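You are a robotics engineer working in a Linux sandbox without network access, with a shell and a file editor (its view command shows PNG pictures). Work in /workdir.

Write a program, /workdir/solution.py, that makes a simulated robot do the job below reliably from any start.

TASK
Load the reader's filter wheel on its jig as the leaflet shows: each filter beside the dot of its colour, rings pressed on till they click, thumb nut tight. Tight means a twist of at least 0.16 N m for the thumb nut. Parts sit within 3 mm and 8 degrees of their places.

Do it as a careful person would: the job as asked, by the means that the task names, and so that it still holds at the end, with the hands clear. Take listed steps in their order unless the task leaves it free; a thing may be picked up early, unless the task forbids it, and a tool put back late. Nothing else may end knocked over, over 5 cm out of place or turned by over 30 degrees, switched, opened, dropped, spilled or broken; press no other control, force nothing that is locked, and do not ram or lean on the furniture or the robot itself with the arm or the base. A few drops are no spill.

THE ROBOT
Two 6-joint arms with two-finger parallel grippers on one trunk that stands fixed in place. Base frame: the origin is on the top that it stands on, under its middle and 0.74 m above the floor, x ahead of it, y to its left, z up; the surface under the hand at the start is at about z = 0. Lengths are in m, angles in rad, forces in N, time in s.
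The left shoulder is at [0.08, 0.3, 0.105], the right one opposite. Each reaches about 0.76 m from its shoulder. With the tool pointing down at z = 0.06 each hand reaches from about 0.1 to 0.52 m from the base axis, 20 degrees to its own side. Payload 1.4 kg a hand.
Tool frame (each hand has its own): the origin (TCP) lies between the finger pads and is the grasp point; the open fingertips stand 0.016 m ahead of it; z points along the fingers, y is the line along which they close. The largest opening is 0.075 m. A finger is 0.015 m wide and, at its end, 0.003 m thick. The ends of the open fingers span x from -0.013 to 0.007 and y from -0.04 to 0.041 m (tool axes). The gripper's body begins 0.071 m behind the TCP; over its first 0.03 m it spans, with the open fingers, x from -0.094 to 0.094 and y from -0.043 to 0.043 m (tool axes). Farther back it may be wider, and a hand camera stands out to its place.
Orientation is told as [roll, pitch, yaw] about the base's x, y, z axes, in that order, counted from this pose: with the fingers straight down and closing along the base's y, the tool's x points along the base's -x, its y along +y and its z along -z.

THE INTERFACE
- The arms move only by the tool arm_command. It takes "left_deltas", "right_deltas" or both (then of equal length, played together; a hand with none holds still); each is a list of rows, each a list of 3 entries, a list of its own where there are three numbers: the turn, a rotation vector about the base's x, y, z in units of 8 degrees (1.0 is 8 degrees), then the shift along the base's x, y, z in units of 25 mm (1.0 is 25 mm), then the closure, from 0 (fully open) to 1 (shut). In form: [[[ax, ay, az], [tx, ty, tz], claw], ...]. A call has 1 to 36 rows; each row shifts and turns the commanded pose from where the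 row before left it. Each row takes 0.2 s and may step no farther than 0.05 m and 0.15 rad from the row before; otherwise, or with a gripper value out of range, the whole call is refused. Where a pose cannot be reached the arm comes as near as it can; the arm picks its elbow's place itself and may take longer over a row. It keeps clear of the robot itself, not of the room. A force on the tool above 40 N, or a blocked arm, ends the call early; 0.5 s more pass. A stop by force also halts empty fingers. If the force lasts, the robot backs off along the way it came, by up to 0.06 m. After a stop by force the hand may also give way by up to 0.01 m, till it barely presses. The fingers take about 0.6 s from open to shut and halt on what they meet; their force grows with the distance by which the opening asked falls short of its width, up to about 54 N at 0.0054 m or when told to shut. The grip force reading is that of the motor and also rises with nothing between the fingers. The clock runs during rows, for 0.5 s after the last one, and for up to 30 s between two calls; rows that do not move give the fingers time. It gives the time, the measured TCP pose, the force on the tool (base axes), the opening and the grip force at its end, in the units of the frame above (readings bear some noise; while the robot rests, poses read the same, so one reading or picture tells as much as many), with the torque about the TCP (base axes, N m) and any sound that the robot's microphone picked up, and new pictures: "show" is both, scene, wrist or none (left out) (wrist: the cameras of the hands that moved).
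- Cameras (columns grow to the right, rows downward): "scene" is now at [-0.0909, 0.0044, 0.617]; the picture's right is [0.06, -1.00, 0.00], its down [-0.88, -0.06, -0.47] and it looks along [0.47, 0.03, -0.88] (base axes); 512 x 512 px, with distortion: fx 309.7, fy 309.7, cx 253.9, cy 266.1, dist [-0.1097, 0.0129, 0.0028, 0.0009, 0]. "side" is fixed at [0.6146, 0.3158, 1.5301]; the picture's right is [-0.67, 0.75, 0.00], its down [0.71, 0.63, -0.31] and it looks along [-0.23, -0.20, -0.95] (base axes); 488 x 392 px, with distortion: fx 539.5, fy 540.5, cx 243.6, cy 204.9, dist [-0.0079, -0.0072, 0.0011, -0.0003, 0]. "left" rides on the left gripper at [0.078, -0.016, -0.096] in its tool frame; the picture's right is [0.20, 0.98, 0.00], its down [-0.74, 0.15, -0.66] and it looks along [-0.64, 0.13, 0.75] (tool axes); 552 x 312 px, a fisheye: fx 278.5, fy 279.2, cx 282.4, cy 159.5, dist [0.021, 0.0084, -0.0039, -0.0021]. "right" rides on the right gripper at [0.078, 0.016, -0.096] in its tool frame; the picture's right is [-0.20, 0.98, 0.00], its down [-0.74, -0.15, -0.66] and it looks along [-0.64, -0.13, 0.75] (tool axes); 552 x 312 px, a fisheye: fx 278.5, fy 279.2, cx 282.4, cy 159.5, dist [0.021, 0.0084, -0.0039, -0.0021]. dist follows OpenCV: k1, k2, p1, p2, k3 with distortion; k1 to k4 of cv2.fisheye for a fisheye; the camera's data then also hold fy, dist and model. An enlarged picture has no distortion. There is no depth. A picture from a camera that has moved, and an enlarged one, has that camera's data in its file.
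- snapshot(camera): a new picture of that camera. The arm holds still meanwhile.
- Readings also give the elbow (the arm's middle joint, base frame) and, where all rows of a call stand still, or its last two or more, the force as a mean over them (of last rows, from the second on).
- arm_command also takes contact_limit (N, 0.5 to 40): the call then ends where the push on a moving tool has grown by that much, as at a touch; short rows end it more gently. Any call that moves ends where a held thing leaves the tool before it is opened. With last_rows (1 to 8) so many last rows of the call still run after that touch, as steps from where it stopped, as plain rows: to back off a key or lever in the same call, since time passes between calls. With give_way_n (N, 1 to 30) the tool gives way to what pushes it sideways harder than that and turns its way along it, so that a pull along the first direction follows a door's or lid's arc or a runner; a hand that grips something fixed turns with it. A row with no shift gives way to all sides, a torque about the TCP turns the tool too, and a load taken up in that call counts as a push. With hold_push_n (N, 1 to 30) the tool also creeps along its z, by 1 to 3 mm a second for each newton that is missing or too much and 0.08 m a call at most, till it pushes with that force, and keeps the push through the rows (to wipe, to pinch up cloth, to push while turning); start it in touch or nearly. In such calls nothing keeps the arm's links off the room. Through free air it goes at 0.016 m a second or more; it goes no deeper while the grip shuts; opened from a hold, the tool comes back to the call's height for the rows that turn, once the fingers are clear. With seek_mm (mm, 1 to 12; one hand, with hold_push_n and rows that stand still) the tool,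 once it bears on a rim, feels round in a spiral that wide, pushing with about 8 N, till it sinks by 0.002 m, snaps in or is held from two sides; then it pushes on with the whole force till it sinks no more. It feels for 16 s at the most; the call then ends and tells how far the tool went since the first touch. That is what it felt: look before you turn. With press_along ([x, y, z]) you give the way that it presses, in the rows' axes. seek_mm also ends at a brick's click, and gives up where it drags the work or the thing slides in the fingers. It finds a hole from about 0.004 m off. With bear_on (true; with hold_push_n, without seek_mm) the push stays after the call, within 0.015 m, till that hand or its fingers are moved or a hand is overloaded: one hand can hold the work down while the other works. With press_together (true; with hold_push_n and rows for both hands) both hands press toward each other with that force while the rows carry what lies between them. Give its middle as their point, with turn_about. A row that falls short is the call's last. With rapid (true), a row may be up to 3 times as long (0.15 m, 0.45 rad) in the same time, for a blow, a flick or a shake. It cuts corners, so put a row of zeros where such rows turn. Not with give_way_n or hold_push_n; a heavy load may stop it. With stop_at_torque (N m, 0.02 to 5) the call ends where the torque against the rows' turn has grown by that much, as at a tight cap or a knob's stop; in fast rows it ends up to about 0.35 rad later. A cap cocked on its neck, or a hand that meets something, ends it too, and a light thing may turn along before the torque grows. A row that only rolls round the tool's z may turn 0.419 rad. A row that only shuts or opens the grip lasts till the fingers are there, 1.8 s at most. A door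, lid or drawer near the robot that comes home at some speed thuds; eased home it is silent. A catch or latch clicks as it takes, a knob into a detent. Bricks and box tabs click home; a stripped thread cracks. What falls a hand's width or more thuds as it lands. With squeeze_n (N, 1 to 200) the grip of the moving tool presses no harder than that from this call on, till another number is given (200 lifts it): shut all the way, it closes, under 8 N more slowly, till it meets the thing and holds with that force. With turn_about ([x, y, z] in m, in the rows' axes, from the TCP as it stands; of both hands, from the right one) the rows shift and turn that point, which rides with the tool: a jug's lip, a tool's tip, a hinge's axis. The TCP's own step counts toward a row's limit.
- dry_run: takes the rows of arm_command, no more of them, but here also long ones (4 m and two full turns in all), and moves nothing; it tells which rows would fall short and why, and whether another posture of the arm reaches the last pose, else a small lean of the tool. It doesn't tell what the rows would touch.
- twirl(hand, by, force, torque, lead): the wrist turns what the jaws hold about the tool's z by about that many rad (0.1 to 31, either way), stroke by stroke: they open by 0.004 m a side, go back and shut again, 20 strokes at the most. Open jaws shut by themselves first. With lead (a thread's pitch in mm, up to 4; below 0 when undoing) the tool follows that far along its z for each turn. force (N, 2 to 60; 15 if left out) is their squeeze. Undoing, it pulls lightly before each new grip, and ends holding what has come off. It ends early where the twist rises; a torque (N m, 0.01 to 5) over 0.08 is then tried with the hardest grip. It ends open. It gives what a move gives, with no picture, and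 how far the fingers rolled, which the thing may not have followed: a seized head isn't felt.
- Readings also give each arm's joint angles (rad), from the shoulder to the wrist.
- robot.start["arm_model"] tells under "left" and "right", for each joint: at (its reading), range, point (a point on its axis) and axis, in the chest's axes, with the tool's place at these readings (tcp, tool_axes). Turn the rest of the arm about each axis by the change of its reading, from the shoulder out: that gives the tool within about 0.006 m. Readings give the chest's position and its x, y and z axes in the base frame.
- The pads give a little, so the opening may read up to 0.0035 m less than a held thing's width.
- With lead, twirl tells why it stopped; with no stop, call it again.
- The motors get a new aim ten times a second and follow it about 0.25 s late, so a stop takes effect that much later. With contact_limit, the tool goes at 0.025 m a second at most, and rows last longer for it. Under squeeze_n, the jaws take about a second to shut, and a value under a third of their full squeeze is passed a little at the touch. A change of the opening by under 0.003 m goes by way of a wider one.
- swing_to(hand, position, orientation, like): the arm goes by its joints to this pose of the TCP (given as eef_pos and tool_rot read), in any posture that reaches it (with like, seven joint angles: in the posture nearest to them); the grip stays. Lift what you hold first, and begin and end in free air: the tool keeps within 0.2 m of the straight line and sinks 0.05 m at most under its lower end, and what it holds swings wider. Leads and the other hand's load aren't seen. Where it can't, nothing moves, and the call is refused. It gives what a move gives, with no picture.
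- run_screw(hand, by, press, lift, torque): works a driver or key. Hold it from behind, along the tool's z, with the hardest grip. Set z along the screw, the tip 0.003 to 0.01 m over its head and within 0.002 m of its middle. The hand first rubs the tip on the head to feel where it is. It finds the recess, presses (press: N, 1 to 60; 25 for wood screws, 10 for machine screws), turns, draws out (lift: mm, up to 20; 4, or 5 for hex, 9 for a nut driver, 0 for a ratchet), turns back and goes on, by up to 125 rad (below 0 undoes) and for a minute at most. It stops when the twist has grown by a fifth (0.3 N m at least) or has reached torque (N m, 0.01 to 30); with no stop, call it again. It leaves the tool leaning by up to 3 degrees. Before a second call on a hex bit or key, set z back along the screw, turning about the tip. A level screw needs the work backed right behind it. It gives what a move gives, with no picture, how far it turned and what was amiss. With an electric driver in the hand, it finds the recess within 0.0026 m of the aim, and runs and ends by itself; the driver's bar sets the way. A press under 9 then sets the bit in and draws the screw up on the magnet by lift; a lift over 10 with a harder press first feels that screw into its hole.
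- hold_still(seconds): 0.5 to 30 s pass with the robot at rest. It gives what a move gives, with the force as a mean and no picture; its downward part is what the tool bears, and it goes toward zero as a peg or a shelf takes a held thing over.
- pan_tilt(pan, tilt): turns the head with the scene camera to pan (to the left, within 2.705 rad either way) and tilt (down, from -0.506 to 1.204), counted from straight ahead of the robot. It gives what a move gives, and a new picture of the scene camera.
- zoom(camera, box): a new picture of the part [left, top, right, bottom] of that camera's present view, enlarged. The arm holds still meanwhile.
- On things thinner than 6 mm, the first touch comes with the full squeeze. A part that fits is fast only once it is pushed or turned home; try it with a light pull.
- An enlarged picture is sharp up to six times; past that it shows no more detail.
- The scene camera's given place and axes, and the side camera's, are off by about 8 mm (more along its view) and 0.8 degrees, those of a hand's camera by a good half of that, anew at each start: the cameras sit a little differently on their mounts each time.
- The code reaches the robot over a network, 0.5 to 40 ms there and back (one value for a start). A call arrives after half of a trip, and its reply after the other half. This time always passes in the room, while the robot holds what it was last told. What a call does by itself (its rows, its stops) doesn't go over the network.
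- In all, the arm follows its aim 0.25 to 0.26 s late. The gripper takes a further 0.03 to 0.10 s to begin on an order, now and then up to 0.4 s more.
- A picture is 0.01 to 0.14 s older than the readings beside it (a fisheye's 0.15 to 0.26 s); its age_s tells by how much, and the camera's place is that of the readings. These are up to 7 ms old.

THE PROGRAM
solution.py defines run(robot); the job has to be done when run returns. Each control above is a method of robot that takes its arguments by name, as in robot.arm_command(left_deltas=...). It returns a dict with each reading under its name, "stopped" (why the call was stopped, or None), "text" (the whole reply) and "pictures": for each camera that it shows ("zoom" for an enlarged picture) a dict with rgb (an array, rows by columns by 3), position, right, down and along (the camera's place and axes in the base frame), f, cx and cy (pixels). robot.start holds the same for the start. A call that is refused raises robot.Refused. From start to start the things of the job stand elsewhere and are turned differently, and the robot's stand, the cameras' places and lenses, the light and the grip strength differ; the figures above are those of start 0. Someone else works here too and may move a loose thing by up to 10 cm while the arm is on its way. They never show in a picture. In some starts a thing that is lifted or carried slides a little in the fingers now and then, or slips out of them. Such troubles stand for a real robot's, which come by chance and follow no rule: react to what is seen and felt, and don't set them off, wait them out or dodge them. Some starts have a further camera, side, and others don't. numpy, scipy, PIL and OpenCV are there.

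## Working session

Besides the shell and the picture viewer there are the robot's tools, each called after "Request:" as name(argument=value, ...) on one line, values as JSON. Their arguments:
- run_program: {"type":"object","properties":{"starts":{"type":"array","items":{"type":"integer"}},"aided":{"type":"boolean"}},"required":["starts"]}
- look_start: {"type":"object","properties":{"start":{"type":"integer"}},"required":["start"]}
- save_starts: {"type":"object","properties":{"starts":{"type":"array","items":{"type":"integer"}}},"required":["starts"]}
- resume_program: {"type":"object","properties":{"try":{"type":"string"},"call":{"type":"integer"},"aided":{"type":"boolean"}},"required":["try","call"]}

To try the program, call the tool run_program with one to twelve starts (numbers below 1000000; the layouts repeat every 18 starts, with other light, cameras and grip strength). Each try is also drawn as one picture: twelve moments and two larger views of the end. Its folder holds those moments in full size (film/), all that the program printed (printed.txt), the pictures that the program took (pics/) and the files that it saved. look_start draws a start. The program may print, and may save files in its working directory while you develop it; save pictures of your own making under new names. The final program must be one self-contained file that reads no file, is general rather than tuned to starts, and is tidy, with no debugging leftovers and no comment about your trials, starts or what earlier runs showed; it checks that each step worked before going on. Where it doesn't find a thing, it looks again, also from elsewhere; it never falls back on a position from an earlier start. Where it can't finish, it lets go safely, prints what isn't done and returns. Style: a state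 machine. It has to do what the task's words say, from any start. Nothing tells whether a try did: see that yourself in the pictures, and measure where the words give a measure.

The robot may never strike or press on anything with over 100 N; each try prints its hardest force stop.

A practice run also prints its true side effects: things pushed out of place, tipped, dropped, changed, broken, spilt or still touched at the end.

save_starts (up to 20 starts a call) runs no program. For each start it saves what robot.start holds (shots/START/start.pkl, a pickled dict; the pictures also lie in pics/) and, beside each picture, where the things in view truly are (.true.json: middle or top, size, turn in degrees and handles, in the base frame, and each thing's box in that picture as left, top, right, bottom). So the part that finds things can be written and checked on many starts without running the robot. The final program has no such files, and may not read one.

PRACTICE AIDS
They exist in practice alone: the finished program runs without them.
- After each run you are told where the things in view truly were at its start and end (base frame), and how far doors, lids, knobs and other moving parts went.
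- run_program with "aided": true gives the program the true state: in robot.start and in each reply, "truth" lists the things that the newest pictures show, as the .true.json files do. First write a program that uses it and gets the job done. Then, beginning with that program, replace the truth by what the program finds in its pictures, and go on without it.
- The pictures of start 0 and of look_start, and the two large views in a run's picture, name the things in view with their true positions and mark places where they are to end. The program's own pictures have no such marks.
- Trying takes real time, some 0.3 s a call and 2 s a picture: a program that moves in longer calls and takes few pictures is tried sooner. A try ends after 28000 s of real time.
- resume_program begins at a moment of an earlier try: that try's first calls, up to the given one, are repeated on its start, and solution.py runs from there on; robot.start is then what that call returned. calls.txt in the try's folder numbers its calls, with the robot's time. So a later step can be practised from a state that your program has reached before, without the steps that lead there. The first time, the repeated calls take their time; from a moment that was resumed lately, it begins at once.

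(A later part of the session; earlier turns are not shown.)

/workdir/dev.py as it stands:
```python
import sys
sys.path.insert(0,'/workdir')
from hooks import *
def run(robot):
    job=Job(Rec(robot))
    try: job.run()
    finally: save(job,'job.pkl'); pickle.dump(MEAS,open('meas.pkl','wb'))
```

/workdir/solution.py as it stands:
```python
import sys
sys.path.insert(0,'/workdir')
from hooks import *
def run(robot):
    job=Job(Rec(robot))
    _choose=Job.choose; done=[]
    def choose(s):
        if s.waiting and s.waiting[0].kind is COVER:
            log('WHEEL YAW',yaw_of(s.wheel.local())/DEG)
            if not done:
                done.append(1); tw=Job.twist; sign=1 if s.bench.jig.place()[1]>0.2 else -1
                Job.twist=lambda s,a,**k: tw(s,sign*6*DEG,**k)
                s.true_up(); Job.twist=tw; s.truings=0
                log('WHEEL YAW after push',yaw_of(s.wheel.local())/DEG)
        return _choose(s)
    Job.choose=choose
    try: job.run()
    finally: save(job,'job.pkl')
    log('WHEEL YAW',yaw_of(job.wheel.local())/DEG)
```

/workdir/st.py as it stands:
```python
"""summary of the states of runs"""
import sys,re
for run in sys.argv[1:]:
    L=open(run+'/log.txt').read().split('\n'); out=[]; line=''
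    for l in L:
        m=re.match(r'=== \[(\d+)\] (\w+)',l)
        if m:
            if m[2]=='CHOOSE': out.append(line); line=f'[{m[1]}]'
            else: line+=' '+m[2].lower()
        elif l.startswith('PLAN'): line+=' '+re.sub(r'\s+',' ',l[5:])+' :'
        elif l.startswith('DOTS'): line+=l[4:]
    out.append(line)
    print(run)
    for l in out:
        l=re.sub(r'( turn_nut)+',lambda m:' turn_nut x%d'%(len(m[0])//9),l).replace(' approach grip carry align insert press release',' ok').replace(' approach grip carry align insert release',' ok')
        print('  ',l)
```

```bash
cd /workdir; python3 st.py runs/046_start* | grep -v ": ok$"; for s in 29 40; do grep -n "WHEEL YAW" runs/046_start$s/log.txt; awk '/TRUE_UP/{f=1} /APPROACH cover/{f=0} f' runs/046_start$s/log.txt | sed 's/ rest .*//' | cut -c1-190 | grep -v "^   ->"; done
```

```text
runs/046_start29
    survey
   [76] read_dots ['red', 'purple', 'blue', 'green', 'yellow', 'orange']
   [276] ring at pocket 4 <- ring [299.74 84.61 -0.12] left cost 1.80 tilt -4 pick -10 put -70 cpu 1.3 : ok true_up
   [306] true_up
   [335] nut <- nut [385.27 586.41 0. ] left cost 0.81 tilt 8 pick 40 put 60 cpu 1.2 : approach grip carry align start_nut turn_nut x13 finish
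runs/046_start40
    survey
   [60] read_dots ['red', 'purple', 'blue', 'green', 'yellow', 'orange']
   [278] ring at pocket 4 <- ring [ 602.4 -246.95 -0.02] right cost 2.62 tilt 36 pick 60 put None ('HALT', array([200., -60., 0.]), 60) cpu 5.2 : approach grip set_down
   [294] ring at pocket 4 <- ring [201.02 -56.92 0. ] left cost 0.89 tilt 12 pick -70 put -50 cpu 2.0 : ok true_up
   [325] true_up
   [356] nut <- nut [487.44 49.68 -0.01] left cost 1.33 tilt 12 pick -10 put 0 cpu 1.4 : approach grip carry align start_nut turn_nut x13 finish
695:WHEEL YAW -0.4765105431535764
708:WHEEL YAW after push 4.4171101125318595
723:WHEEL YAW 0.638279133689471
938:WHEEL YAW 0.7375608946009466
=== [296] TRUE_UP ring at pocket 4
[297] t=588.9 left rows 35 {} at [324.68 461.27 115.25] yaw 30 lean 11.9 open 41.1 lag 1.8 0.4 F [-0.4  1.   0.9] M [-0.03, 0.0, 0.02]  
  [298] match wheel share 0.83 n 146 at [339.27 470.09  14.72] d [-0.12  0.08  0.13] [-0.12  0.01 -0.53]
[299] t=592.3 left rows 13 {} at [336.77 468.05  73.08] yaw 30 lean 12.2 open 41.1 lag 0.9 0.3 F [-0.3  0.1  0.9] M [-0.01, 0.03, 0.0]  
  [300] match wheel share 0.82 n 130 at [339.49 469.87  14.95] d [-0.07  0.05  0.09] [ 0.1  -0.22 -0.29]
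[301] t=594.5 left rows 6 {} at [336.14 467.98  45.48] yaw 30 lean 12.4 open 41.1 lag 0.6 0.4 F [-0.6  0.   0.9] M [0.04, -0.01, 0.0]  
[302] t=595.6 left rows 2 {} at [336.33 467.51  44.7 ] yaw 30 lean 12.0 open 27.5 lag 1.1 0.2 F [0.7 0.9 1.2] M [-0.13, 0.01, -0.04]  
[303] t=596.7 left rows 3 {} at [335.87 467.77  44.45] yaw 35 lean 11.8 open 27.5 lag 1.8 0.8 F [-1.5 -1.2  0.5] M [0.08, -0.05, -0.12]  
[304] t=597.9 left rows 2 {} at [337.17 467.57  44.53] yaw 36 lean 12.0 open 41.2 lag 1.2 0.2 F [-2.4 -0.2  0.1] M [0.0, 0.0, -0.02]  
[305] t=599.6 left rows 6 {} at [337.72 466.71  71.11] yaw 36 lean 11.8 open 41.2 lag 1.4 0.1 F [-0.3 -1.1 -0.7] M [-0.01, 0.0, 0.0]  
  [306] match wheel share 0.75 n 124 at [339.44 469.68  15.48] d [ 0.   -0.02  4.88] [ 0.05 -0.41  0.24]
WHEEL YAW after push 4.4171101125318595
=== [306] CHOOSE 
=== [306] TRUE_UP wheel
[307] t=604.4 left rows 16 {} at [333.41 468.41 113.88] yaw 10 lean 3.9 open 41.2 lag 1.7 0.1 F [1.6 1.7 0.7] M [-0.03, 0.02, 0.01]  
  [308] match wheel share 0.82 n 138 at [339.19 469.86  15.36] d [0.12 0.18 0.18] [-0.21 -0.22  0.11]
[309] t=607.9 left rows 13 {} at [337.61 470.6   74.53] yaw 10 lean 4.0 open 41.2 lag 1.3 0.1 F [0.4 0.3 0.2] M [0.01, -0.01, -0.01]  
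  [310] match wheel share 0.83 n 132 at [339.6  470.01  14.98] d [0.07 0.05 0.05] [ 0.21 -0.07 -0.26]
[311] t=610.0 left rows 6 {} at [336.99 470.38  46.1 ] yaw 10 lean 4.1 open 41.2 lag 1.1 0.2 F [0.2 0.4 0.9] M [-0.01, 0.01, 0.0]  
[312] t=611.1 left rows 2 {} at [337.16 469.58  45.7 ] yaw 10 lean 4.1 open 27.4 lag 0.7 0.2 F [-0.6  0.4  0.9] M [-0.23, 0.06, 0.02]  
[313] t=612.3 left rows 3 {} at [337.3  470.2   45.75] yaw 6 lean 4.0 open 27.4 lag 0.9 0.7 F [-2.9 -1.9  0.5] M [0.12, -0.08, 0.05]  
[314] t=613.4 left rows 2 {} at [338.01 469.8   45.56] yaw 6 lean 4.1 open 41.3 lag 0.4 0.6 F [-1.   0.5  1. ] M [-0.01, -0.01, 0.01]  
[315] t=615.2 left rows 6 {} at [339.08 469.97  72.67] yaw 6 lean 3.9 open 41.3 lag 1.4 0.2 F [-1.   0.4 -0.7] M [0.01, -0.04, -0.01]  
  [316] match wheel share 0.82 n 135 at [339.6  470.03  15.51] d [ 0.13  0.   -3.94] [ 0.2  -0.03  0.27]
WHEEL YAW 0.638279133689471
=== [316] CHOOSE 
PLAN cover <- cover [425.59 757.12   0.01] left  cost 2.18 tilt 32 pick 50 put 30  cpu 1.0
726:WHEEL YAW 0.3247226560443672
739:WHEEL YAW after push -4.708238792853039
754:WHEEL YAW -0.7091585897454324
966:WHEEL YAW -0.6604779311529533
=== [315] TRUE_UP ring at pocket 4
[316] t=691.8 left rows 18 {} at [370.81  28.13 116.03] yaw -30 lean 11.9 open 41.3 lag 0.5 0.1 F [ 1.8 -1.8  0.6] M [0.0, 0.02, -0.02]  
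  [317] match wheel share 0.84 n 125 at [386.67  20.03  14.61] d [-0.07 -0.05  0.1 ] [-0.24  0.99 -0.14]
[318] t=695.4 left rows 13 {} at [384.59  21.5   74.2 ] yaw -30 lean 12.1 open 41.3 lag 1.4 0.2 F [ 1.4 -0.3  0.9] M [-0.02, -0.01, 0.0]  
  [319] match wheel share 0.82 n 120 at [386.88  19.12  14.24] d [-0.05 -0.03  0.09] [-0.03  0.09 -0.5 ]
[320] t=697.6 left rows 6 {} at [383.92  21.31  46.08] yaw -30 lean 12.2 open 41.3 lag 1.1 0.3 F [-0.4 -0.6  0.4] M [0.04, 0.03, 0.0]  
[321] t=698.7 left rows 2 {} at [383.29  20.31  45.34] yaw -30 lean 12.1 open 27.1 lag 0.2 0.1 F [-2.6  2.2  0.8] M [-0.08, -0.04, 0.0]  
[322] t=699.8 left rows 3 {} at [383.67  20.69  45.62] yaw -35 lean 11.9 open 27.1 lag 0.3 0.7 F [-3.4  3.   1.3] M [-0.19, -0.2, 0.08]  
[323] t=700.9 left rows 2 {} at [383.35  21.02  45.62] yaw -36 lean 11.9 open 41.2 lag 0.2 0.2 F [ 0.6 -1.3  1.2] M [0.02, 0.01, 0.0]  
[324] t=702.7 left rows 6 {} at [383.    21.    71.36] yaw -36 lean 11.9 open 41.2 lag 2.2 0.0 F [ 0.1  0.4 -1.4] M [-0.01, -0.03, 0.0]  
  [325] match wheel share 0.78 n 126 at [386.52  18.16  14.65] d [-0.14 -0.26 -5.17] [-0.39 -0.88 -0.09]
WHEEL YAW after push -4.708238792853039
=== [325] CHOOSE 
=== [325] TRUE_UP wheel
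[326] t=707.2 left rows 14 {} at [377.59  26.81 115.07] yaw -40 lean 8.0 open 41.2 lag 0.4 0.1 F [ 3.  -2.   0.3] M [0.0, 0.02, -0.03]  
  [327] match wheel share 0.84 n 138 at [387.03  19.42  15.35] d [-0.09  0.05  0.03] [0.12 0.38 0.62]
[328] t=710.8 left rows 13 {} at [384.71  21.18  73.37] yaw -40 lean 8.1 open 41.2 lag 0.5 0.1 F [ 2.7 -2.2  0.3] M [0.01, -0.01, 0.0]  
  [329] match wheel share 0.81 n 128 at [386.73  19.11  14.49] d [-0.1  -0.03  0.03] [-0.18  0.07 -0.25]
[330] t=712.8 left rows 6 {} at [384.61  21.21  46.08] yaw -40 lean 8.2 open 41.2 lag 1.2 0.2 F [ 1.5 -1.2  1.1] M [0.02, 0.04, -0.01]  
[331] t=713.9 left rows 2 {} at [384.27  20.18  46.31] yaw -40 lean 8.2 open 27.2 lag 0.9 0.1 F [-2.7  2.7  0.2] M [-0.15, -0.05, -0.05]  
[332] t=715.1 left rows 3 {} at [384.28  19.96  46.41] yaw -36 lean 8.0 open 27.2 lag 0.9 0.5 F [-2.1  2.9  0. ] M [-0.19, 0.02, -0.13]  
[333] t=716.2 left rows 2 {} at [384.28  19.97  46.23] yaw -36 lean 8.0 open 41.4 lag 0.8 0.5 F [0.5 0.9 1.4] M [-0.01, 0.02, -0.07]  
[334] t=718.0 left rows 6 {} at [384.93  19.45  73.61] yaw -36 lean 8.0 open 41.4 lag 1.3 0.0 F [-1.   1.5 -1.1] M [0.01, -0.01, -0.01]  
  [335] match wheel share 0.83 n 128 at [386.29  18.29  14.43] d [-0.17 -0.04  3.91] [-0.62 -0.75 -0.3 ]
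WHEEL YAW -0.7091585897454324
=== [335] CHOOSE 
PLAN cover <- cover [423.12 238.48   0.08] left  cost 0.76 tilt 12 pick -10 put -40  cpu 1.5
```

```bash
cd /workdir; cp dev.py solution.py; df -h /workdir | tail -1; du -sh runs
```

```text
/dev/vda        252G  8.6G   73G  11% /
7.0G	runs
```

Request:
run_program(starts=[19,20,21,26,27,30,31,32,33,34,35,36])

```text
start 19: the program ran to its end; ended at 935 s after 430 calls; force stops 0; side effects: none; picture: runs/047_start19/film.png
truly, at the start (base frame, m): filter wheel middle [0.176, 0.142, 0.013], turned -55.0 degrees; purple filter middle [0.316, -0.239, 0.009], turned -112.0 degrees; blue filter middle [0.28, -0.133, 0.009], turned 58.0 degrees; green filter middle [0.468, -0.243, 0.009], turned -4.0 degrees; yellow filter middle [0.237, -0.3, 0.009], turned 43.0 degrees; orange filter middle [0.337, -0.295, 0.009], turned 162.0 degrees; red filter middle [0.337, -0.147, 0.009], turned -169.0 degrees; dust cover middle [0.373, 0.325, 0.009], turned -83.0 degrees; retaining ring middle [0.438, -0.093, 0.008], turned -37.0 degrees; retaining ring middle [0.393, -0.213, 0.008], turned -81.0 degrees; retaining ring middle [0.409, -0.281, 0.008], turned -93.0 degrees; retaining ring middle [0.458, -0.17, 0.008], turned 11.0 degrees; retaining ring middle [0.593, -0.242, 0.008], turned 79.0 degrees; retaining ring middle [0.475, -0.306, 0.008], turned 40.0 degrees; thumb nut middle [0.328, 0.122, 0.012], turned -58.0 degrees; red sample tube middle [0.268, -0.431, 0.065], turned -90.0 degrees
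truly, at the end (base frame, m): filter wheel middle [0.387, 0.02, 0.027], turned -90.0 degrees; purple filter middle [0.387, -0.032, 0.026], turned -83.0 degrees; blue filter middle [0.432, -0.006, 0.026], turned 78.0 degrees; yellow filter middle [0.386, 0.072, 0.026], turned 113.0 degrees; orange filter middle [0.342, 0.046, 0.026], turned -148.0 degrees; red filter middle [0.342, -0.006, 0.026], turned -150.0 degrees; dust cover middle [0.387, 0.02, 0.049], turned -123.0 degrees; retaining ring middle [0.387, 0.072, 0.03], turned -38.0 degrees; retaining ring middle [0.387, -0.032, 0.03], turned -81.0 degrees; retaining ring middle [0.432, -0.006, 0.03], turned -73.0 degrees; retaining ring middle [0.342, 0.046, 0.03], turned 41.0 degrees; retaining ring middle [0.432, 0.046, 0.03], turned 98.0 degrees; retaining ring middle [0.342, -0.006, 0.03], turned 90.0 degrees; thumb nut middle [0.387, 0.02, 0.069], turned -51.0 degrees; blue sample tube middle [0.268, -0.557, 0.065], turned -90.0 degrees; blue sample tube middle [0.268, -0.515, 0.065], turned -90.0 degrees
The filter wheel is loaded.

start 20: the program ran to its end; ended at 944 s after 436 calls; force stops 0; side effects: none; picture: runs/047_start20/film.png
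truly, at the start (base frame, m): filter wheel middle [0.227, 0.161, 0.013], turned 76.0 degrees; purple filter middle [0.302, -0.154, 0.009], turned -29.0 degrees; blue filter middle [0.225, 0.037, 0.009], turned -126.0 degrees; green filter middle [0.324, -0.314, 0.009], turned -68.0 degrees; yellow filter middle [0.224, -0.308, 0.009], turned -148.0 degrees; orange filter middle [0.139, -0.118, 0.009], turned 96.0 degrees; red filter middle [0.276, -0.093, 0.009], turned 175.0 degrees; dust cover middle [0.403, 0.338, 0.009], turned -90.0 degrees; retaining ring middle [0.376, -0.09, 0.008], turned -101.0 degrees; retaining ring middle [0.398, -0.198, 0.008], turned -109.0 degrees; retaining ring middle [0.312, -0.24, 0.008], turned 32.0 degrees; retaining ring middle [0.438, -0.123, 0.008], turned -83.0 degrees; retaining ring middle [0.511, -0.24, 0.008], turned -6.0 degrees; retaining ring middle [0.478, -0.361, 0.008], turned -76.0 degrees; thumb nut middle [0.362, 0.186, 0.012], turned -166.0 degrees; red sample tube middle [0.268, -0.431, 0.065], turned -90.0 degrees
truly, at the end (base frame, m): filter wheel middle [0.387, 0.02, 0.027], turned -89.0 degrees; purple filter middle [0.387, -0.032, 0.026], turned -18.0 degrees; blue filter middle [0.432, -0.005, 0.026], turned -106.0 degrees; green filter middle [0.431, 0.047, 0.026], turned -28.0 degrees; yellow filter middle [0.386, 0.072, 0.026], turned -68.0 degrees; orange filter middle [0.341, 0.046, 0.026], turned 136.0 degrees; red filter middle [0.342, -0.007, 0.026], turned -174.0 degrees; dust cover middle [0.387, 0.02, 0.049], turned -140.0 degrees; retaining ring middle [0.388, -0.032, 0.03], turned -151.0 degrees; retaining ring middle [0.342, -0.006, 0.03], turned -79.0 degrees; retaining ring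 middle [0.342, 0.046, 0.03], turned 72.0 degrees; retaining ring middle [0.432, -0.005, 0.03], turned -83.0 degrees; retaining ring middle [0.386, 0.072, 0.03], turned 34.0 degrees; retaining ring middle [0.432, 0.047, 0.03], turned -6.0 degrees; thumb nut middle [0.387, 0.02, 0.069], turned -179.0 degrees; blue sample tube middle [0.268, -0.515, 0.065], turned -90.0 degrees
The filter wheel is loaded.

start 21: the program ran to its end; ended at 985 s after 451 calls; force stops 0; side effects: none; picture: runs/047_start21/film.png
truly, at the start (base frame, m): filter wheel middle [0.252, 0.205, 0.013], turned -33.0 degrees; purple filter middle [0.323, -0.201, 0.009], turned 154.0 degrees; blue filter middle [0.228, -0.108, 0.009], turned 132.0 degrees; green filter middle [0.26, -0.38, 0.009], turned 6.0 degrees; yellow filter middle [0.244, -0.175, 0.009], turned -109.0 degrees; orange filter middle [0.294, -0.308, 0.009], turned 163.0 degrees; red filter middle [0.212, -0.029, 0.009], turned 77.0 degrees; dust cover middle [0.395, 0.408, 0.009], turned 85.0 degrees; retaining ring middle [0.365, -0.094, 0.008], turned -33.0 degrees; retaining ring middle [0.407, -0.242, 0.008], turned -99.0 degrees; retaining ring middle [0.418, -0.324, 0.008], turned 98.0 degrees; retaining ring middle [0.471, -0.104, 0.008], turned 67.0 degrees; retaining ring middle [0.504, -0.232, 0.008], turned -152.0 degrees; retaining ring middle [0.556, -0.329, 0.008], turned -119.0 degrees; thumb nut middle [0.481, 0.115, 0.012], turned -66.0 degrees; red sample tube middle [0.268, -0.431, 0.065], turned -90.0 degrees
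truly, at the end (base frame, m): filter wheel middle [0.387, 0.02, 0.027], turned -90.0 degrees; purple filter middle [0.388, -0.032, 0.026], turned 174.0 degrees; blue filter middle [0.432, -0.006, 0.026], turned 162.0 degrees; green filter middle [0.432, 0.046, 0.026], turned 47.0 degrees; yellow filter middle [0.386, 0.072, 0.026], turned -69.0 degrees; orange filter middle [0.341, 0.046, 0.026], turned -147.0 degrees; red filter middle [0.342, -0.007, 0.026], turned 67.0 degrees; dust cover middle [0.386, 0.02, 0.049], turned 28.0 degrees; retaining ring middle [0.432, 0.046, 0.03], turned -4.0 degrees; retaining ring middle [0.342, -0.007, 0.03], turned -78.0 degrees; retaining ring middle [0.342, 0.045, 0.03], turned 148.0 degrees; retaining ring middle [0.387, -0.032, 0.03], turned 57.0 degrees; retaining ring middle [0.387, 0.072, 0.03], turned -112.0 degrees; retaining ring middle [0.432, -0.006, 0.03], turned -98.0 degrees; thumb nut middle [0.387, 0.02, 0.069], turned -69.0 degrees; blue sample tube middle [0.268, -0.515, 0.065], turned -90.0 degrees
The filter wheel is loaded.

start 26: the program ran to its end; ended at 884 s after 413 calls; force stops 0; side effects: none; picture: runs/047_start26/film.png
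truly, at the start (base frame, m): filter wheel middle [0.189, 0.027, 0.013], turned 148.0 degrees; purple filter middle [0.307, -0.344, 0.009], turned 55.0 degrees; blue filter middle [0.234, -0.119, 0.009], turned 80.0 degrees; green filter middle [0.382, -0.524, 0.009], turned 45.0 degrees; yellow filter middle [0.208, -0.424, 0.009], turned -80.0 degrees; orange filter middle [0.174, -0.223, 0.009], turned -128.0 degrees; red filter middle [0.232, -0.262, 0.009], turned -9.0 degrees; dust cover middle [0.527, 0.21, 0.009], turned 170.0 degrees; retaining ring middle [0.266, -0.189, 0.008], turned -54.0 degrees; retaining ring middle [0.388, -0.271, 0.008], turned -107.0 degrees; retaining ring middle [0.346, -0.416, 0.008], turned 45.0 degrees; retaining ring middle [0.465, -0.262, 0.008], turned -35.0 degrees; retaining ring middle [0.489, -0.438, 0.008], turned -56.0 degrees; retaining ring middle [0.545, -0.508, 0.008], turned -16.0 degrees; thumb nut middle [0.485, -0.097, 0.012], turned -78.0 degrees; wheel leaflet middle [0.628, -0.132, 0.133], turned -89.0 degrees
truly, at the end (base frame, m): filter wheel middle [0.387, -0.13, 0.027], turned -90.0 degrees; purple filter middle [0.386, -0.181, 0.026], turned 84.0 degrees; blue filter middle [0.432, -0.156, 0.026], turned 49.0 degrees; green filter middle [0.432, -0.104, 0.026], turned 65.0 degrees; yellow filter middle [0.387, -0.078, 0.026], turned 0.0 degrees; orange filter middle [0.341, -0.103, 0.026], turned -89.0 degrees; red filter middle [0.341, -0.155, 0.026], turned 20.0 degrees; dust cover middle [0.387, -0.129, 0.049], turned 130.0 degrees; retaining ring middle [0.342, -0.155, 0.03], turned -54.0 degrees; retaining ring middle [0.342, -0.103, 0.03], turned -67.0 degrees; retaining ring middle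 [0.386, -0.182, 0.03], turned 75.0 degrees; retaining ring middle [0.432, -0.156, 0.03], turned -25.0 degrees; retaining ring middle [0.387, -0.078, 0.03], turned 5.0 degrees; retaining ring middle [0.432, -0.104, 0.03], turned -16.0 degrees; thumb nut middle [0.387, -0.13, 0.069], turned -62.0 degrees; blue sample tube middle [0.268, -0.665, 0.065], turned -90.0 degrees
The filter wheel is loaded.

start 27: the program ran to its end; ended at 953 s after 425 calls; force stops 0; side effects: none; picture: runs/047_start27/film.png
truly, at the start (base frame, m): filter wheel middle [0.242, 0.241, 0.013], turned -141.0 degrees; purple filter middle [0.283, -0.117, 0.009], turned 31.0 degrees; blue filter middle [0.159, -0.135, 0.009], turned -165.0 degrees; green filter middle [0.326, -0.37, 0.009], turned 8.0 degrees; yellow filter middle [0.167, -0.201, 0.009], turned 31.0 degrees; orange filter middle [0.127, -0.086, 0.009], turned -80.0 degrees; red filter middle [0.284, -0.185, 0.009], turned 56.0 degrees; dust cover middle [0.464, 0.329, 0.009], turned -78.0 degrees; retaining ring middle [0.382, -0.092, 0.008], turned 17.0 degrees; retaining ring middle [0.373, -0.191, 0.008], turned 95.0 degrees; retaining ring middle [0.289, -0.261, 0.008], turned -60.0 degrees; retaining ring middle [0.437, -0.192, 0.008], turned -99.0 degrees; retaining ring middle [0.543, -0.256, 0.008], turned 91.0 degrees; retaining ring middle [0.562, -0.383, 0.008], turned -18.0 degrees; thumb nut middle [0.393, 0.141, 0.012], turned 104.0 degrees; red sample tube middle [0.268, -0.431, 0.065], turned -90.0 degrees
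truly, at the end (base frame, m): filter wheel middle [0.387, 0.02, 0.027], turned -90.0 degrees; purple filter middle [0.387, -0.032, 0.026], turned 22.0 degrees; blue filter middle [0.432, -0.006, 0.026], turned -124.0 degrees; yellow filter middle [0.387, 0.072, 0.026], turned 72.0 degrees; orange filter middle [0.342, 0.045, 0.026], turned -30.0 degrees; red filter middle [0.342, -0.006, 0.026], turned 77.0 degrees; dust cover middle [0.387, 0.02, 0.049], turned -120.0 degrees; retaining ring middle [0.432, -0.006, 0.03], turned -23.0 degrees; retaining ring middle [0.342, 0.046, 0.03], turned 124.0 degrees; retaining ring middle [0.342, -0.006, 0.03], turned -20.0 degrees; retaining ring middle [0.387, -0.032, 0.03], turned -108.0 degrees; retaining ring middle [0.432, 0.046, 0.03], turned 131.0 degrees; retaining ring middle [0.387, 0.072, 0.03], turned 42.0 degrees; thumb nut middle [0.387, 0.02, 0.069], turned 111.0 degrees; tube block middle [0.267, -0.495, 0.025], turned -90.0 degrees; red sample tube middle [0.268, -0.431, 0.065], turned -90.0 degrees
The filter wheel is loaded.

start 30: the program ran to its end; ended at 997 s after 447 calls; force stops 0; side effects: none; picture: runs/047_start30/film.png
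truly, at the start (base frame, m): filter wheel middle [0.323, 0.224, 0.013], turned 178.0 degrees; purple filter middle [0.425, -0.259, 0.009], turned -110.0 degrees; blue filter middle [0.266, -0.019, 0.009], turned 44.0 degrees; green filter middle [0.336, -0.353, 0.009], turned -29.0 degrees; yellow filter middle [0.176, -0.313, 0.009], turned -40.0 degrees; orange filter middle [0.266, -0.212, 0.009], turned -174.0 degrees; red filter middle [0.202, 0.055, 0.009], turned 40.0 degrees; dust cover middle [0.596, 0.338, 0.009], turned -92.0 degrees; retaining ring middle [0.334, -0.115, 0.008], turned 127.0 degrees; retaining ring middle [0.404, -0.184, 0.008], turned -77.0 degrees; retaining ring middle [0.369, -0.273, 0.008], turned -174.0 degrees; retaining ring middle [0.452, -0.095, 0.008], turned 102.0 degrees; retaining ring middle [0.468, -0.199, 0.008], turned -78.0 degrees; retaining ring middle [0.554, -0.272, 0.008], turned -25.0 degrees; thumb nut middle [0.465, 0.204, 0.012], turned 31.0 degrees; red sample tube middle [0.268, -0.431, 0.065], turned -90.0 degrees
truly, at the end (base frame, m): filter wheel middle [0.387, 0.02, 0.027], turned -90.0 degrees; purple filter middle [0.387, -0.032, 0.026], turned -91.0 degrees; blue filter middle [0.432, -0.006, 0.026], turned 64.0 degrees; green filter middle [0.433, 0.046, 0.026], turned 60.0 degrees; yellow filter middle [0.387, 0.072, 0.026], turned 49.0 degrees; orange filter middle [0.342, 0.047, 0.026], turned -144.0 degrees; red filter middle [0.342, -0.006, 0.026], turned 49.0 degrees; dust cover middle [0.387, 0.02, 0.049], turned -132.0 degrees; retaining ring middle [0.432, 0.046, 0.03], turned 157.0 degrees; retaining ring middle [0.342, -0.005, 0.03], turned -47.0 degrees; retaining ring middle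 [0.387, -0.032, 0.03], turned -164.0 degrees; retaining ring middle [0.432, -0.006, 0.03], turned 112.0 degrees; retaining ring middle [0.342, 0.047, 0.03], turned -38.0 degrees; retaining ring middle [0.387, 0.072, 0.03], turned -26.0 degrees; thumb nut middle [0.387, 0.02, 0.069], turned 20.0 degrees; blue sample tube middle [0.268, -0.557, 0.065], turned -90.0 degrees
The filter wheel is loaded.

start 31: the program ran to its end; ended at 850 s after 400 calls; force stops 0; side effects: none; picture: runs/047_start31/film.png
truly, at the start (base frame, m): filter wheel middle [0.22, 0.075, 0.013], turned -63.0 degrees; purple filter middle [0.336, -0.272, 0.009], turned -140.0 degrees; blue filter middle [0.219, -0.115, 0.009], turned 157.0 degrees; green filter middle [0.225, -0.372, 0.009], turned -103.0 degrees; yellow filter middle [0.268, -0.323, 0.009], turned -48.0 degrees; orange filter middle [0.191, -0.181, 0.009], turned -130.0 degrees; red filter middle [0.286, -0.16, 0.009], turned 4.0 degrees; dust cover middle [0.475, 0.209, 0.009], turned -76.0 degrees; retaining ring middle [0.394, -0.246, 0.008], turned -102.0 degrees; retaining ring middle [0.402, -0.326, 0.008], turned -99.0 degrees; retaining ring middle [0.328, -0.427, 0.008], turned 25.0 degrees; retaining ring middle [0.472, -0.217, 0.008], turned -96.0 degrees; retaining ring middle [0.473, -0.29, 0.008], turned 136.0 degrees; retaining ring middle [0.516, -0.356, 0.008], turned -76.0 degrees; thumb nut middle [0.47, 0.034, 0.012], turned 91.0 degrees; red sample tube middle [0.268, -0.531, 0.065], turned -90.0 degrees
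truly, at the end (base frame, m): filter wheel middle [0.387, -0.08, 0.027], turned -90.0 degrees; purple filter middle [0.386, -0.132, 0.026], turned -121.0 degrees; blue filter middle [0.432, -0.106, 0.026], turned 137.0 degrees; green filter middle [0.432, -0.054, 0.026], turned -33.0 degrees; yellow filter middle [0.387, -0.027, 0.026], turned 1.0 degrees; orange filter middle [0.342, -0.053, 0.026], turned -120.0 degrees; red filter middle [0.342, -0.105, 0.026], turned 4.0 degrees; dust cover middle [0.386, -0.08, 0.049], turned -116.0 degrees; retaining ring middle [0.342, -0.105, 0.03], turned -72.0 degrees; retaining ring middle [0.342, -0.053, 0.03], turned -49.0 degrees; retaining ring middle [0.387, -0.132, 0.03], turned 65.0 degrees; retaining ring middle [0.387, -0.028, 0.03], turned -67.0 degrees; retaining ring middle [0.432, -0.106, 0.03], turned 166.0 degrees; retaining ring middle [0.432, -0.054, 0.03], turned -15.0 degrees; thumb nut middle [0.387, -0.08, 0.069], turned 97.0 degrees; blue sample tube middle [0.268, -0.615, 0.065], turned -90.0 degrees
The filter wheel is loaded.

start 32: the program ran to its end; ended at 960 s after 441 calls; force stops 0; side effects: none; picture: runs/047_start32/film.png
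truly, at the start (base frame, m): filter wheel middle [0.254, 0.232, 0.013], turned 39.0 degrees; purple filter middle [0.249, -0.174, 0.009], turned -115.0 degrees; blue filter middle [0.159, -0.184, 0.009], turned -105.0 degrees; green filter middle [0.306, -0.249, 0.009], turned 155.0 degrees; yellow filter middle [0.231, -0.338, 0.009], turned 115.0 degrees; orange filter middle [0.122, -0.113, 0.009], turned 150.0 degrees; red filter middle [0.292, -0.006, 0.009], turned 44.0 degrees; dust cover middle [0.453, 0.273, 0.009], turned -93.0 degrees; retaining ring middle [0.295, -0.103, 0.008], turned -33.0 degrees; retaining ring middle [0.396, -0.252, 0.008], turned 89.0 degrees; retaining ring middle [0.343, -0.345, 0.008], turned 0.0 degrees; retaining ring middle [0.368, -0.159, 0.008], turned -84.0 degrees; retaining ring middle [0.468, -0.182, 0.008], turned 73.0 degrees; retaining ring middle [0.53, -0.363, 0.008], turned -47.0 degrees; thumb nut middle [0.433, 0.148, 0.012], turned 136.0 degrees; red sample tube middle [0.268, -0.431, 0.065], turned -90.0 degrees
truly, at the end (base frame, m): filter wheel middle [0.387, 0.02, 0.027], turned -90.0 degrees; purple filter middle [0.387, -0.033, 0.026], turned -115.0 degrees; blue filter middle [0.432, -0.007, 0.026], turned -61.0 degrees; green filter middle [0.432, 0.046, 0.026], turned -175.0 degrees; yellow filter middle [0.387, 0.072, 0.026], turned 96.0 degrees; orange filter middle [0.342, 0.045, 0.026], turned -160.0 degrees; red filter middle [0.342, -0.007, 0.026], turned 74.0 degrees; dust cover middle [0.387, 0.02, 0.049], turned -133.0 degrees; retaining ring middle [0.342, 0.046, 0.03], turned -23.0 degrees; retaining ring middle [0.387, -0.032, 0.03], turned 89.0 degrees; retaining ring middle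 [0.342, -0.006, 0.03], turned 61.0 degrees; retaining ring middle [0.432, -0.006, 0.03], turned -87.0 degrees; retaining ring middle [0.432, 0.046, 0.03], turned 123.0 degrees; retaining ring middle [0.387, 0.072, 0.03], turned 14.0 degrees; thumb nut middle [0.387, 0.02, 0.069], turned 133.0 degrees; blue sample tube middle [0.268, -0.557, 0.065], turned -90.0 degrees
The filter wheel is loaded.

start 33: the program ran to its end; ended at 1035 s after 478 calls; force stops 0; side effects: none; picture: runs/047_start33/film.png
truly, at the start (base frame, m): filter wheel middle [0.163, 0.111, 0.013], turned 82.0 degrees; purple filter middle [0.276, -0.212, 0.009], turned 178.0 degrees; blue filter middle [0.222, -0.046, 0.009], turned 177.0 degrees; green filter middle [0.344, -0.292, 0.009], turned -49.0 degrees; yellow filter middle [0.16, -0.366, 0.009], turned -79.0 degrees; orange filter middle [0.107, -0.189, 0.009], turned -7.0 degrees; red filter middle [0.225, -0.178, 0.009], turned -50.0 degrees; dust cover middle [0.444, 0.22, 0.009], turned -72.0 degrees; retaining ring middle [0.375, -0.222, 0.008], turned -100.0 degrees; retaining ring middle [0.474, -0.197, 0.008], turned -30.0 degrees; retaining ring middle [0.283, -0.403, 0.008], turned 68.0 degrees; retaining ring middle [0.463, -0.268, 0.008], turned 14.0 degrees; retaining ring middle [0.561, -0.364, 0.008], turned -25.0 degrees; retaining ring middle [0.383, -0.377, 0.008], turned -58.0 degrees; thumb nut middle [0.484, 0.042, 0.012], turned -16.0 degrees; red sample tube middle [0.268, -0.531, 0.065], turned -90.0 degrees
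truly, at the end (base frame, m): filter wheel middle [0.387, -0.08, 0.027], turned -90.0 degrees; purple filter middle [0.387, -0.131, 0.026], turned 177.0 degrees; blue filter middle [0.432, -0.106, 0.026], turned 147.0 degrees; green filter middle [0.432, -0.053, 0.026], turned -49.0 degrees; yellow filter middle [0.386, -0.028, 0.026], turned 40.0 degrees; orange filter middle [0.341, -0.054, 0.026], turned 3.0 degrees; red filter middle [0.341, -0.106, 0.026], turned -61.0 degrees; dust cover middle [0.386, -0.079, 0.049], turned -112.0 degrees; retaining ring middle [0.342, -0.106, 0.03], turned -70.0 degrees; retaining ring middle [0.387, -0.132, 0.03], turned -20.0 degrees; retaining ring middle [0.387, -0.028, 0.03], turned 140.0 degrees; retaining ring middle [0.432, -0.106, 0.03], turned 44.0 degrees; retaining ring middle [0.432, -0.054, 0.03], turned 13.0 degrees; retaining ring middle [0.342, -0.054, 0.03], turned 2.0 degrees; thumb nut middle [0.387, -0.08, 0.069], turned -9.0 degrees; blue sample tube middle [0.268, -0.657, 0.065], turned -90.0 degrees
The filter wheel is loaded.

start 34: the program ran to its end; ended at 1029 s after 459 calls; force stops 0; side effects: none; picture: runs/047_start34/film.png
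truly, at the start (base frame, m): filter wheel middle [0.165, 0.14, 0.013], turned -123.0 degrees; purple filter middle [0.212, -0.123, 0.009], turned 21.0 degrees; blue filter middle [0.194, -0.042, 0.009], turned -143.0 degrees; green filter middle [0.302, -0.198, 0.009], turned 35.0 degrees; yellow filter middle [0.313, -0.281, 0.009], turned -4.0 degrees; orange filter middle [0.159, -0.15, 0.009], turned 12.0 degrees; red filter middle [0.285, -0.119, 0.009], turned -85.0 degrees; dust cover middle [0.531, 0.343, 0.009], turned -160.0 degrees; retaining ring middle [0.357, -0.114, 0.008], turned 51.0 degrees; retaining ring middle [0.376, -0.196, 0.008], turned 72.0 degrees; retaining ring middle [0.459, -0.26, 0.008], turned 81.0 degrees; retaining ring middle [0.428, -0.105, 0.008], turned -96.0 degrees; retaining ring middle [0.48, -0.191, 0.008], turned 4.0 degrees; retaining ring middle [0.383, -0.37, 0.008], turned 153.0 degrees; thumb nut middle [0.452, 0.186, 0.012], turned -60.0 degrees; red sample tube middle [0.268, -0.431, 0.065], turned -90.0 degrees
truly, at the end (base frame, m): filter wheel middle [0.387, 0.02, 0.027], turned -90.0 degrees; purple filter middle [0.386, -0.032, 0.026], turned 11.0 degrees; blue filter middle [0.431, -0.006, 0.026], turned -163.0 degrees; green filter middle [0.432, 0.046, 0.026], turned 55.0 degrees; yellow filter middle [0.386, 0.072, 0.026], turned 45.0 degrees; orange filter middle [0.341, 0.046, 0.026], turned 52.0 degrees; red filter middle [0.341, -0.006, 0.026], turned -76.0 degrees; dust cover middle [0.386, 0.02, 0.049], turned 150.0 degrees; retaining ring middle [0.341, -0.006, 0.03], turned 71.0 degrees; retaining ring middle [0.342, 0.046, 0.03], turned 101.0 degrees; retaining ring middle [0.386,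 -0.032, 0.03], turned 81.0 degrees; retaining ring middle [0.432, -0.006, 0.03], turned -106.0 degrees; retaining ring middle [0.387, 0.072, 0.03], turned 44.0 degrees; retaining ring middle [0.432, 0.046, 0.03], turned -77.0 degrees; thumb nut middle [0.387, 0.02, 0.069], turned -73.0 degrees; blue sample tube middle [0.268, -0.557, 0.065], turned -90.0 degrees
The filter wheel is loaded.

start 35: the program ran to its end; ended at 1102 s after 496 calls; force stops 0; side effects: none; picture: runs/047_start35/film.png
truly, at the start (base frame, m): filter wheel middle [0.17, 0.107, 0.013], turned -39.0 degrees; purple filter middle [0.192, -0.328, 0.009], turned -98.0 degrees; blue filter middle [0.231, -0.244, 0.009], turned 20.0 degrees; green filter middle [0.272, -0.373, 0.009], turned 10.0 degrees; yellow filter middle [0.151, -0.519, 0.009], turned -164.0 degrees; orange filter middle [0.146, -0.307, 0.009], turned -27.0 degrees; red filter middle [0.142, -0.201, 0.009], turned -76.0 degrees; dust cover middle [0.386, 0.181, 0.009], turned -117.0 degrees; retaining ring middle [0.23, -0.162, 0.008], turned 137.0 degrees; retaining ring middle [0.344, -0.339, 0.008], turned -74.0 degrees; retaining ring middle [0.439, -0.426, 0.008], turned 10.0 degrees; retaining ring middle [0.418, -0.279, 0.008], turned -25.0 degrees; retaining ring middle [0.347, -0.403, 0.008], turned -70.0 degrees; retaining ring middle [0.509, -0.498, 0.008], turned -155.0 degrees; thumb nut middle [0.409, 0.008, 0.012], turned -85.0 degrees; wheel leaflet middle [0.572, -0.152, 0.133], turned -93.0 degrees
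truly, at the end (base frame, m): filter wheel middle [0.337, -0.13, 0.027], turned -90.0 degrees; purple filter middle [0.336, -0.182, 0.026], turned -28.0 degrees; blue filter middle [0.382, -0.156, 0.026], turned 40.0 degrees; green filter middle [0.382, -0.104, 0.026], turned 59.0 degrees; yellow filter middle [0.337, -0.078, 0.026], turned -24.0 degrees; orange filter middle [0.292, -0.104, 0.026], turned 142.0 degrees; red filter middle [0.292, -0.156, 0.026], turned -66.0 degrees; dust cover middle [0.337, -0.13, 0.049], turned -157.0 degrees; retaining ring middle [0.337, -0.182, 0.03], turned 137.0 degrees; retaining ring middle [0.292, -0.104, 0.03], turned -18.0 degrees; retaining ring middle [0.382, -0.156, 0.03], turned 70.0 degrees; retaining ring middle [0.337, -0.078, 0.03], turned 14.0 degrees; retaining ring middle [0.292, -0.156, 0.03], turned -21.0 degrees; retaining ring middle [0.382, -0.104, 0.03], turned -105.0 degrees; thumb nut middle [0.337, -0.13, 0.069], turned -109.0 degrees; blue sample tube middle [0.218, -0.665, 0.065], turned -90.0 degrees
The filter wheel is loaded.

start 36: the program ran to its end; ended at 970 s after 444 calls; force stops 0; side effects: none; picture: runs/047_start36/film.png
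truly, at the start (base frame, m): filter wheel middle [0.215, 0.226, 0.013], turned -70.0 degrees; purple filter middle [0.323, -0.171, 0.009], turned -94.0 degrees; blue filter middle [0.172, 0.016, 0.009], turned -176.0 degrees; green filter middle [0.301, -0.293, 0.009], turned -134.0 degrees; yellow filter middle [0.296, -0.218, 0.009], turned -156.0 degrees; orange filter middle [0.179, -0.111, 0.009], turned -31.0 degrees; red filter middle [0.209, -0.055, 0.009], turned -135.0 degrees; dust cover middle [0.475, 0.35, 0.009], turned 66.0 degrees; retaining ring middle [0.406, -0.138, 0.008], turned -6.0 degrees; retaining ring middle [0.397, -0.203, 0.008], turned -101.0 degrees; retaining ring middle [0.416, -0.308, 0.008], turned -70.0 degrees; retaining ring middle [0.488, -0.029, 0.008], turned 19.0 degrees; retaining ring middle [0.466, -0.174, 0.008], turned -5.0 degrees; retaining ring middle [0.564, -0.239, 0.008], turned -28.0 degrees; thumb nut middle [0.479, 0.153, 0.012], turned -127.0 degrees; red sample tube middle [0.268, -0.431, 0.065], turned -90.0 degrees
truly, at the end (base frame, m): filter wheel middle [0.387, 0.02, 0.027], turned -90.0 degrees; purple filter middle [0.386, -0.032, 0.026], turned -84.0 degrees; blue filter middle [0.432, -0.006, 0.026], turned -146.0 degrees; green filter middle [0.431, 0.047, 0.026], turned -92.0 degrees; yellow filter middle [0.387, 0.072, 0.026], turned -127.0 degrees; orange filter middle [0.341, 0.046, 0.026], turned -1.0 degrees; red filter middle [0.342, -0.006, 0.026], turned -115.0 degrees; dust cover middle [0.386, 0.02, 0.049], turned 20.0 degrees; retaining ring middle [0.387, -0.032, 0.03], turned -16.0 degrees; retaining ring middle [0.386, 0.072, 0.03], turned -71.0 degrees; retaining ring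 middle [0.342, -0.006, 0.03], turned -20.0 degrees; retaining ring middle [0.432, -0.006, 0.03], turned 29.0 degrees; retaining ring middle [0.341, 0.046, 0.03], turned 25.0 degrees; retaining ring middle [0.432, 0.046, 0.03], turned -8.0 degrees; thumb nut middle [0.387, 0.02, 0.069], turned -130.0 degrees; tube block middle [0.267, -0.495, 0.025], turned -90.0 degrees
The filter wheel is loaded.
```

```bash
cd /workdir; python3 st.py runs/047_start* | grep -v ": ok$" | grep -v "survey$\|read_dots" | cut -c1-230; grep -h -c SURPRISE runs/047*/log.txt | xargs; python3 st.py runs/047_start19 runs/047_start27 | grep green
```

```text
runs/047_start19
   [276] ring at pocket 4 <- ring [ 597.71 -240.85 -0.01] right cost 3.10 tilt 36 pick 60 put None ('HALT', array([200., -60., 0.]), 60) cpu 4.2 : approach grip set_down
   [333] nut <- nut [329.01 122.98 0. ] left cost 1.29 tilt 24 pick -30 put 20 cpu 1.3 : approach grip carry align start_nut turn_nut x13 finish
runs/047_start20
   [333] nut <- nut [357.63 183.29 -0.01] left cost 1.51 tilt 20 pick -20 put 10 cpu 1.2 : approach grip carry align start_nut turn_nut x14 finish
runs/047_start21
   [146] green filter at pocket 4 <- green filter [ 261.4 -382.46 0.03] right cost 2.46 tilt 0 pick 70 put None ('HALT', array([160., -20., 0.]), 70) cpu 5.1 : approach grip set_down
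   [184] ring at pocket 1 <- ring [ 409.44 -243.86 -0.01] right cost 0.77 tilt 8 pick 10 put 50 cpu 6.8 : approach recover search
   [324] cover <- cover [395.69 408.49 0.11] left cost 0.85 tilt 16 pick 20 put -40 cpu 1.4 : approach grip recover search
   [361] nut <- nut [481.81 114.65 -0.01] left cost 1.37 tilt 28 pick -20 put 20 cpu 1.5 : approach grip carry align start_nut turn_nut x13 finish
runs/047_start26
   [276] cover <- cover [525.65 210.73 0.04] left cost 1.19 tilt 24 pick -10 put -50 cpu 1.0 : approach grip carry recover search
   [319] nut <- nut [484.36 -97.5 -0.01] right cost 1.09 tilt 16 pick 20 put 80 cpu 1.2 : approach grip carry align start_nut turn_nut x13 finish
runs/047_start27
   [324] nut <- nut [393.77 140.81 -0.01] left cost 1.46 tilt 24 pick -30 put 20 cpu 1.8 : approach grip carry align start_nut turn_nut x14 finish
runs/047_start30
   [146] green filter at pocket 4 <- green filter [ 337.42 -354.69 -0.01] right cost 1.22 tilt 20 pick -40 put 40 cpu 2.7 : approach
   [228] ring at pocket 3 <- ring [ 335.28 -115.34 -0.01] left cost 0.87 tilt 16 pick -60 put -40 cpu 4.3 : approach grip set_down
   [352] nut <- nut [465.95 204.43 -0. ] left cost 1.29 tilt 24 pick -10 put 20 cpu 1.2 : approach grip carry align start_nut turn_nut x13 finish
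runs/047_start31
   [295] nut <- nut [469.04 34.61 -0. ] right cost 1.17 tilt 20 pick 40 put 90 cpu 1.6 : approach grip carry align start_nut turn_nut x13 finish
runs/047_start32
   [127] blue filter at pocket 3 <- blue filter [ 161.01 -186.44 -0. ] left cost 0.92 tilt 16 pick -60 put -40 cpu 4.3 : approach recover search
   [351] nut <- nut [435.96 147.57 -0. ] left cost 1.29 tilt 24 pick -20 put 20 cpu 1.6 : approach grip carry align start_nut turn_nut x13 finish
runs/047_start33
   [23] wheel <- wheel [153.47 104.03 0.1 ] right cost 1.38 tilt 12 pick 150 put -20 cpu 2.0 : ok recover search comb
   [198] green filter at pocket 4 <- green filter [ 341.54 -297.21 -0.01] right cost 0.74 tilt 8 pick 0 put 30 cpu 2.3 : approach recover search
   [384] nut <- nut [482.01 42.2 -0.01] right cost 1.25 tilt 24 pick 40 put 90 cpu 1.2 : approach grip carry align start_nut turn_nut x13 finish
runs/047_start34
   [26] wheel <- wheel [166.49 140.77 0.08] left cost 1.06 tilt 16 pick -40 put -10 cpu 1.7 : approach
   [31] wheel <- wheel [204.1 173.62 0.01] left cost 1.07 tilt 16 pick -80 put -50 cpu 1.6 : approach grip carry recover search comb
   [364] nut <- nut [453.75 187.07 -0. ] left cost 1.47 tilt 20 pick -20 put 10 cpu 1.3 : approach grip carry align start_nut turn_nut x14 finish
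runs/047_start35
   [161] orange filter at pocket 6 <- orange filter [ 146.7 -308.21 -0.07] right cost 3.37 tilt -26 pick -60 put 140 cpu 4.3 : ok recover search comb
   [223] orange filter at pocket 6 <- orange filter [ 295.47 -105.63 19.2 ] left lean 16 cost 0.61 tilt 16 pick -40 put None cpu 6.5 : approach grip set_down
   [403] nut <- nut [411.3 7.02 -0. ] right cost 0.88 tilt 12 pick 40 put 60 cpu 1.1 : approach grip carry align start_nut turn_nut x13 finish
runs/047_start36
   [26] wheel <- wheel [217.86 224.93 0.1 ] right cost 1.06 tilt 24 pick 70 put 50 cpu 1.4 : approach grip carry recover search
   [314] cover <- cover [477.25 350.95 0.03] left cost 0.78 tilt 12 pick 10 put -40 cpu 0.9 : approach grip recover search
   [354] nut <- nut [480.96 153.34 -0.01] left cost 1.28 tilt 24 pick -20 put 20 cpu 1.0 : approach grip carry align start_nut turn_nut x13 finish
0 2 1 0 0 1 0 1 2 0 1 0
   [58] read_dots ['red', 'purple', 'blue', 'green', 'yellow', 'orange']
   [136] green filter at pocket 4 <- green filter [ 471.8 -243.59 -0. ] right cost 0.94 tilt 20 pick 10 put 40 cpu 2.8 : ok
   [55] read_dots ['red', 'purple', 'blue', 'green', 'yellow', 'orange']
   [163] green filter at pocket 4 <- green filter [ 326.78 -372.6 -0.01] right cost 1.87 tilt 16 pick 30 put 40 cpu 1.1 : ok
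```

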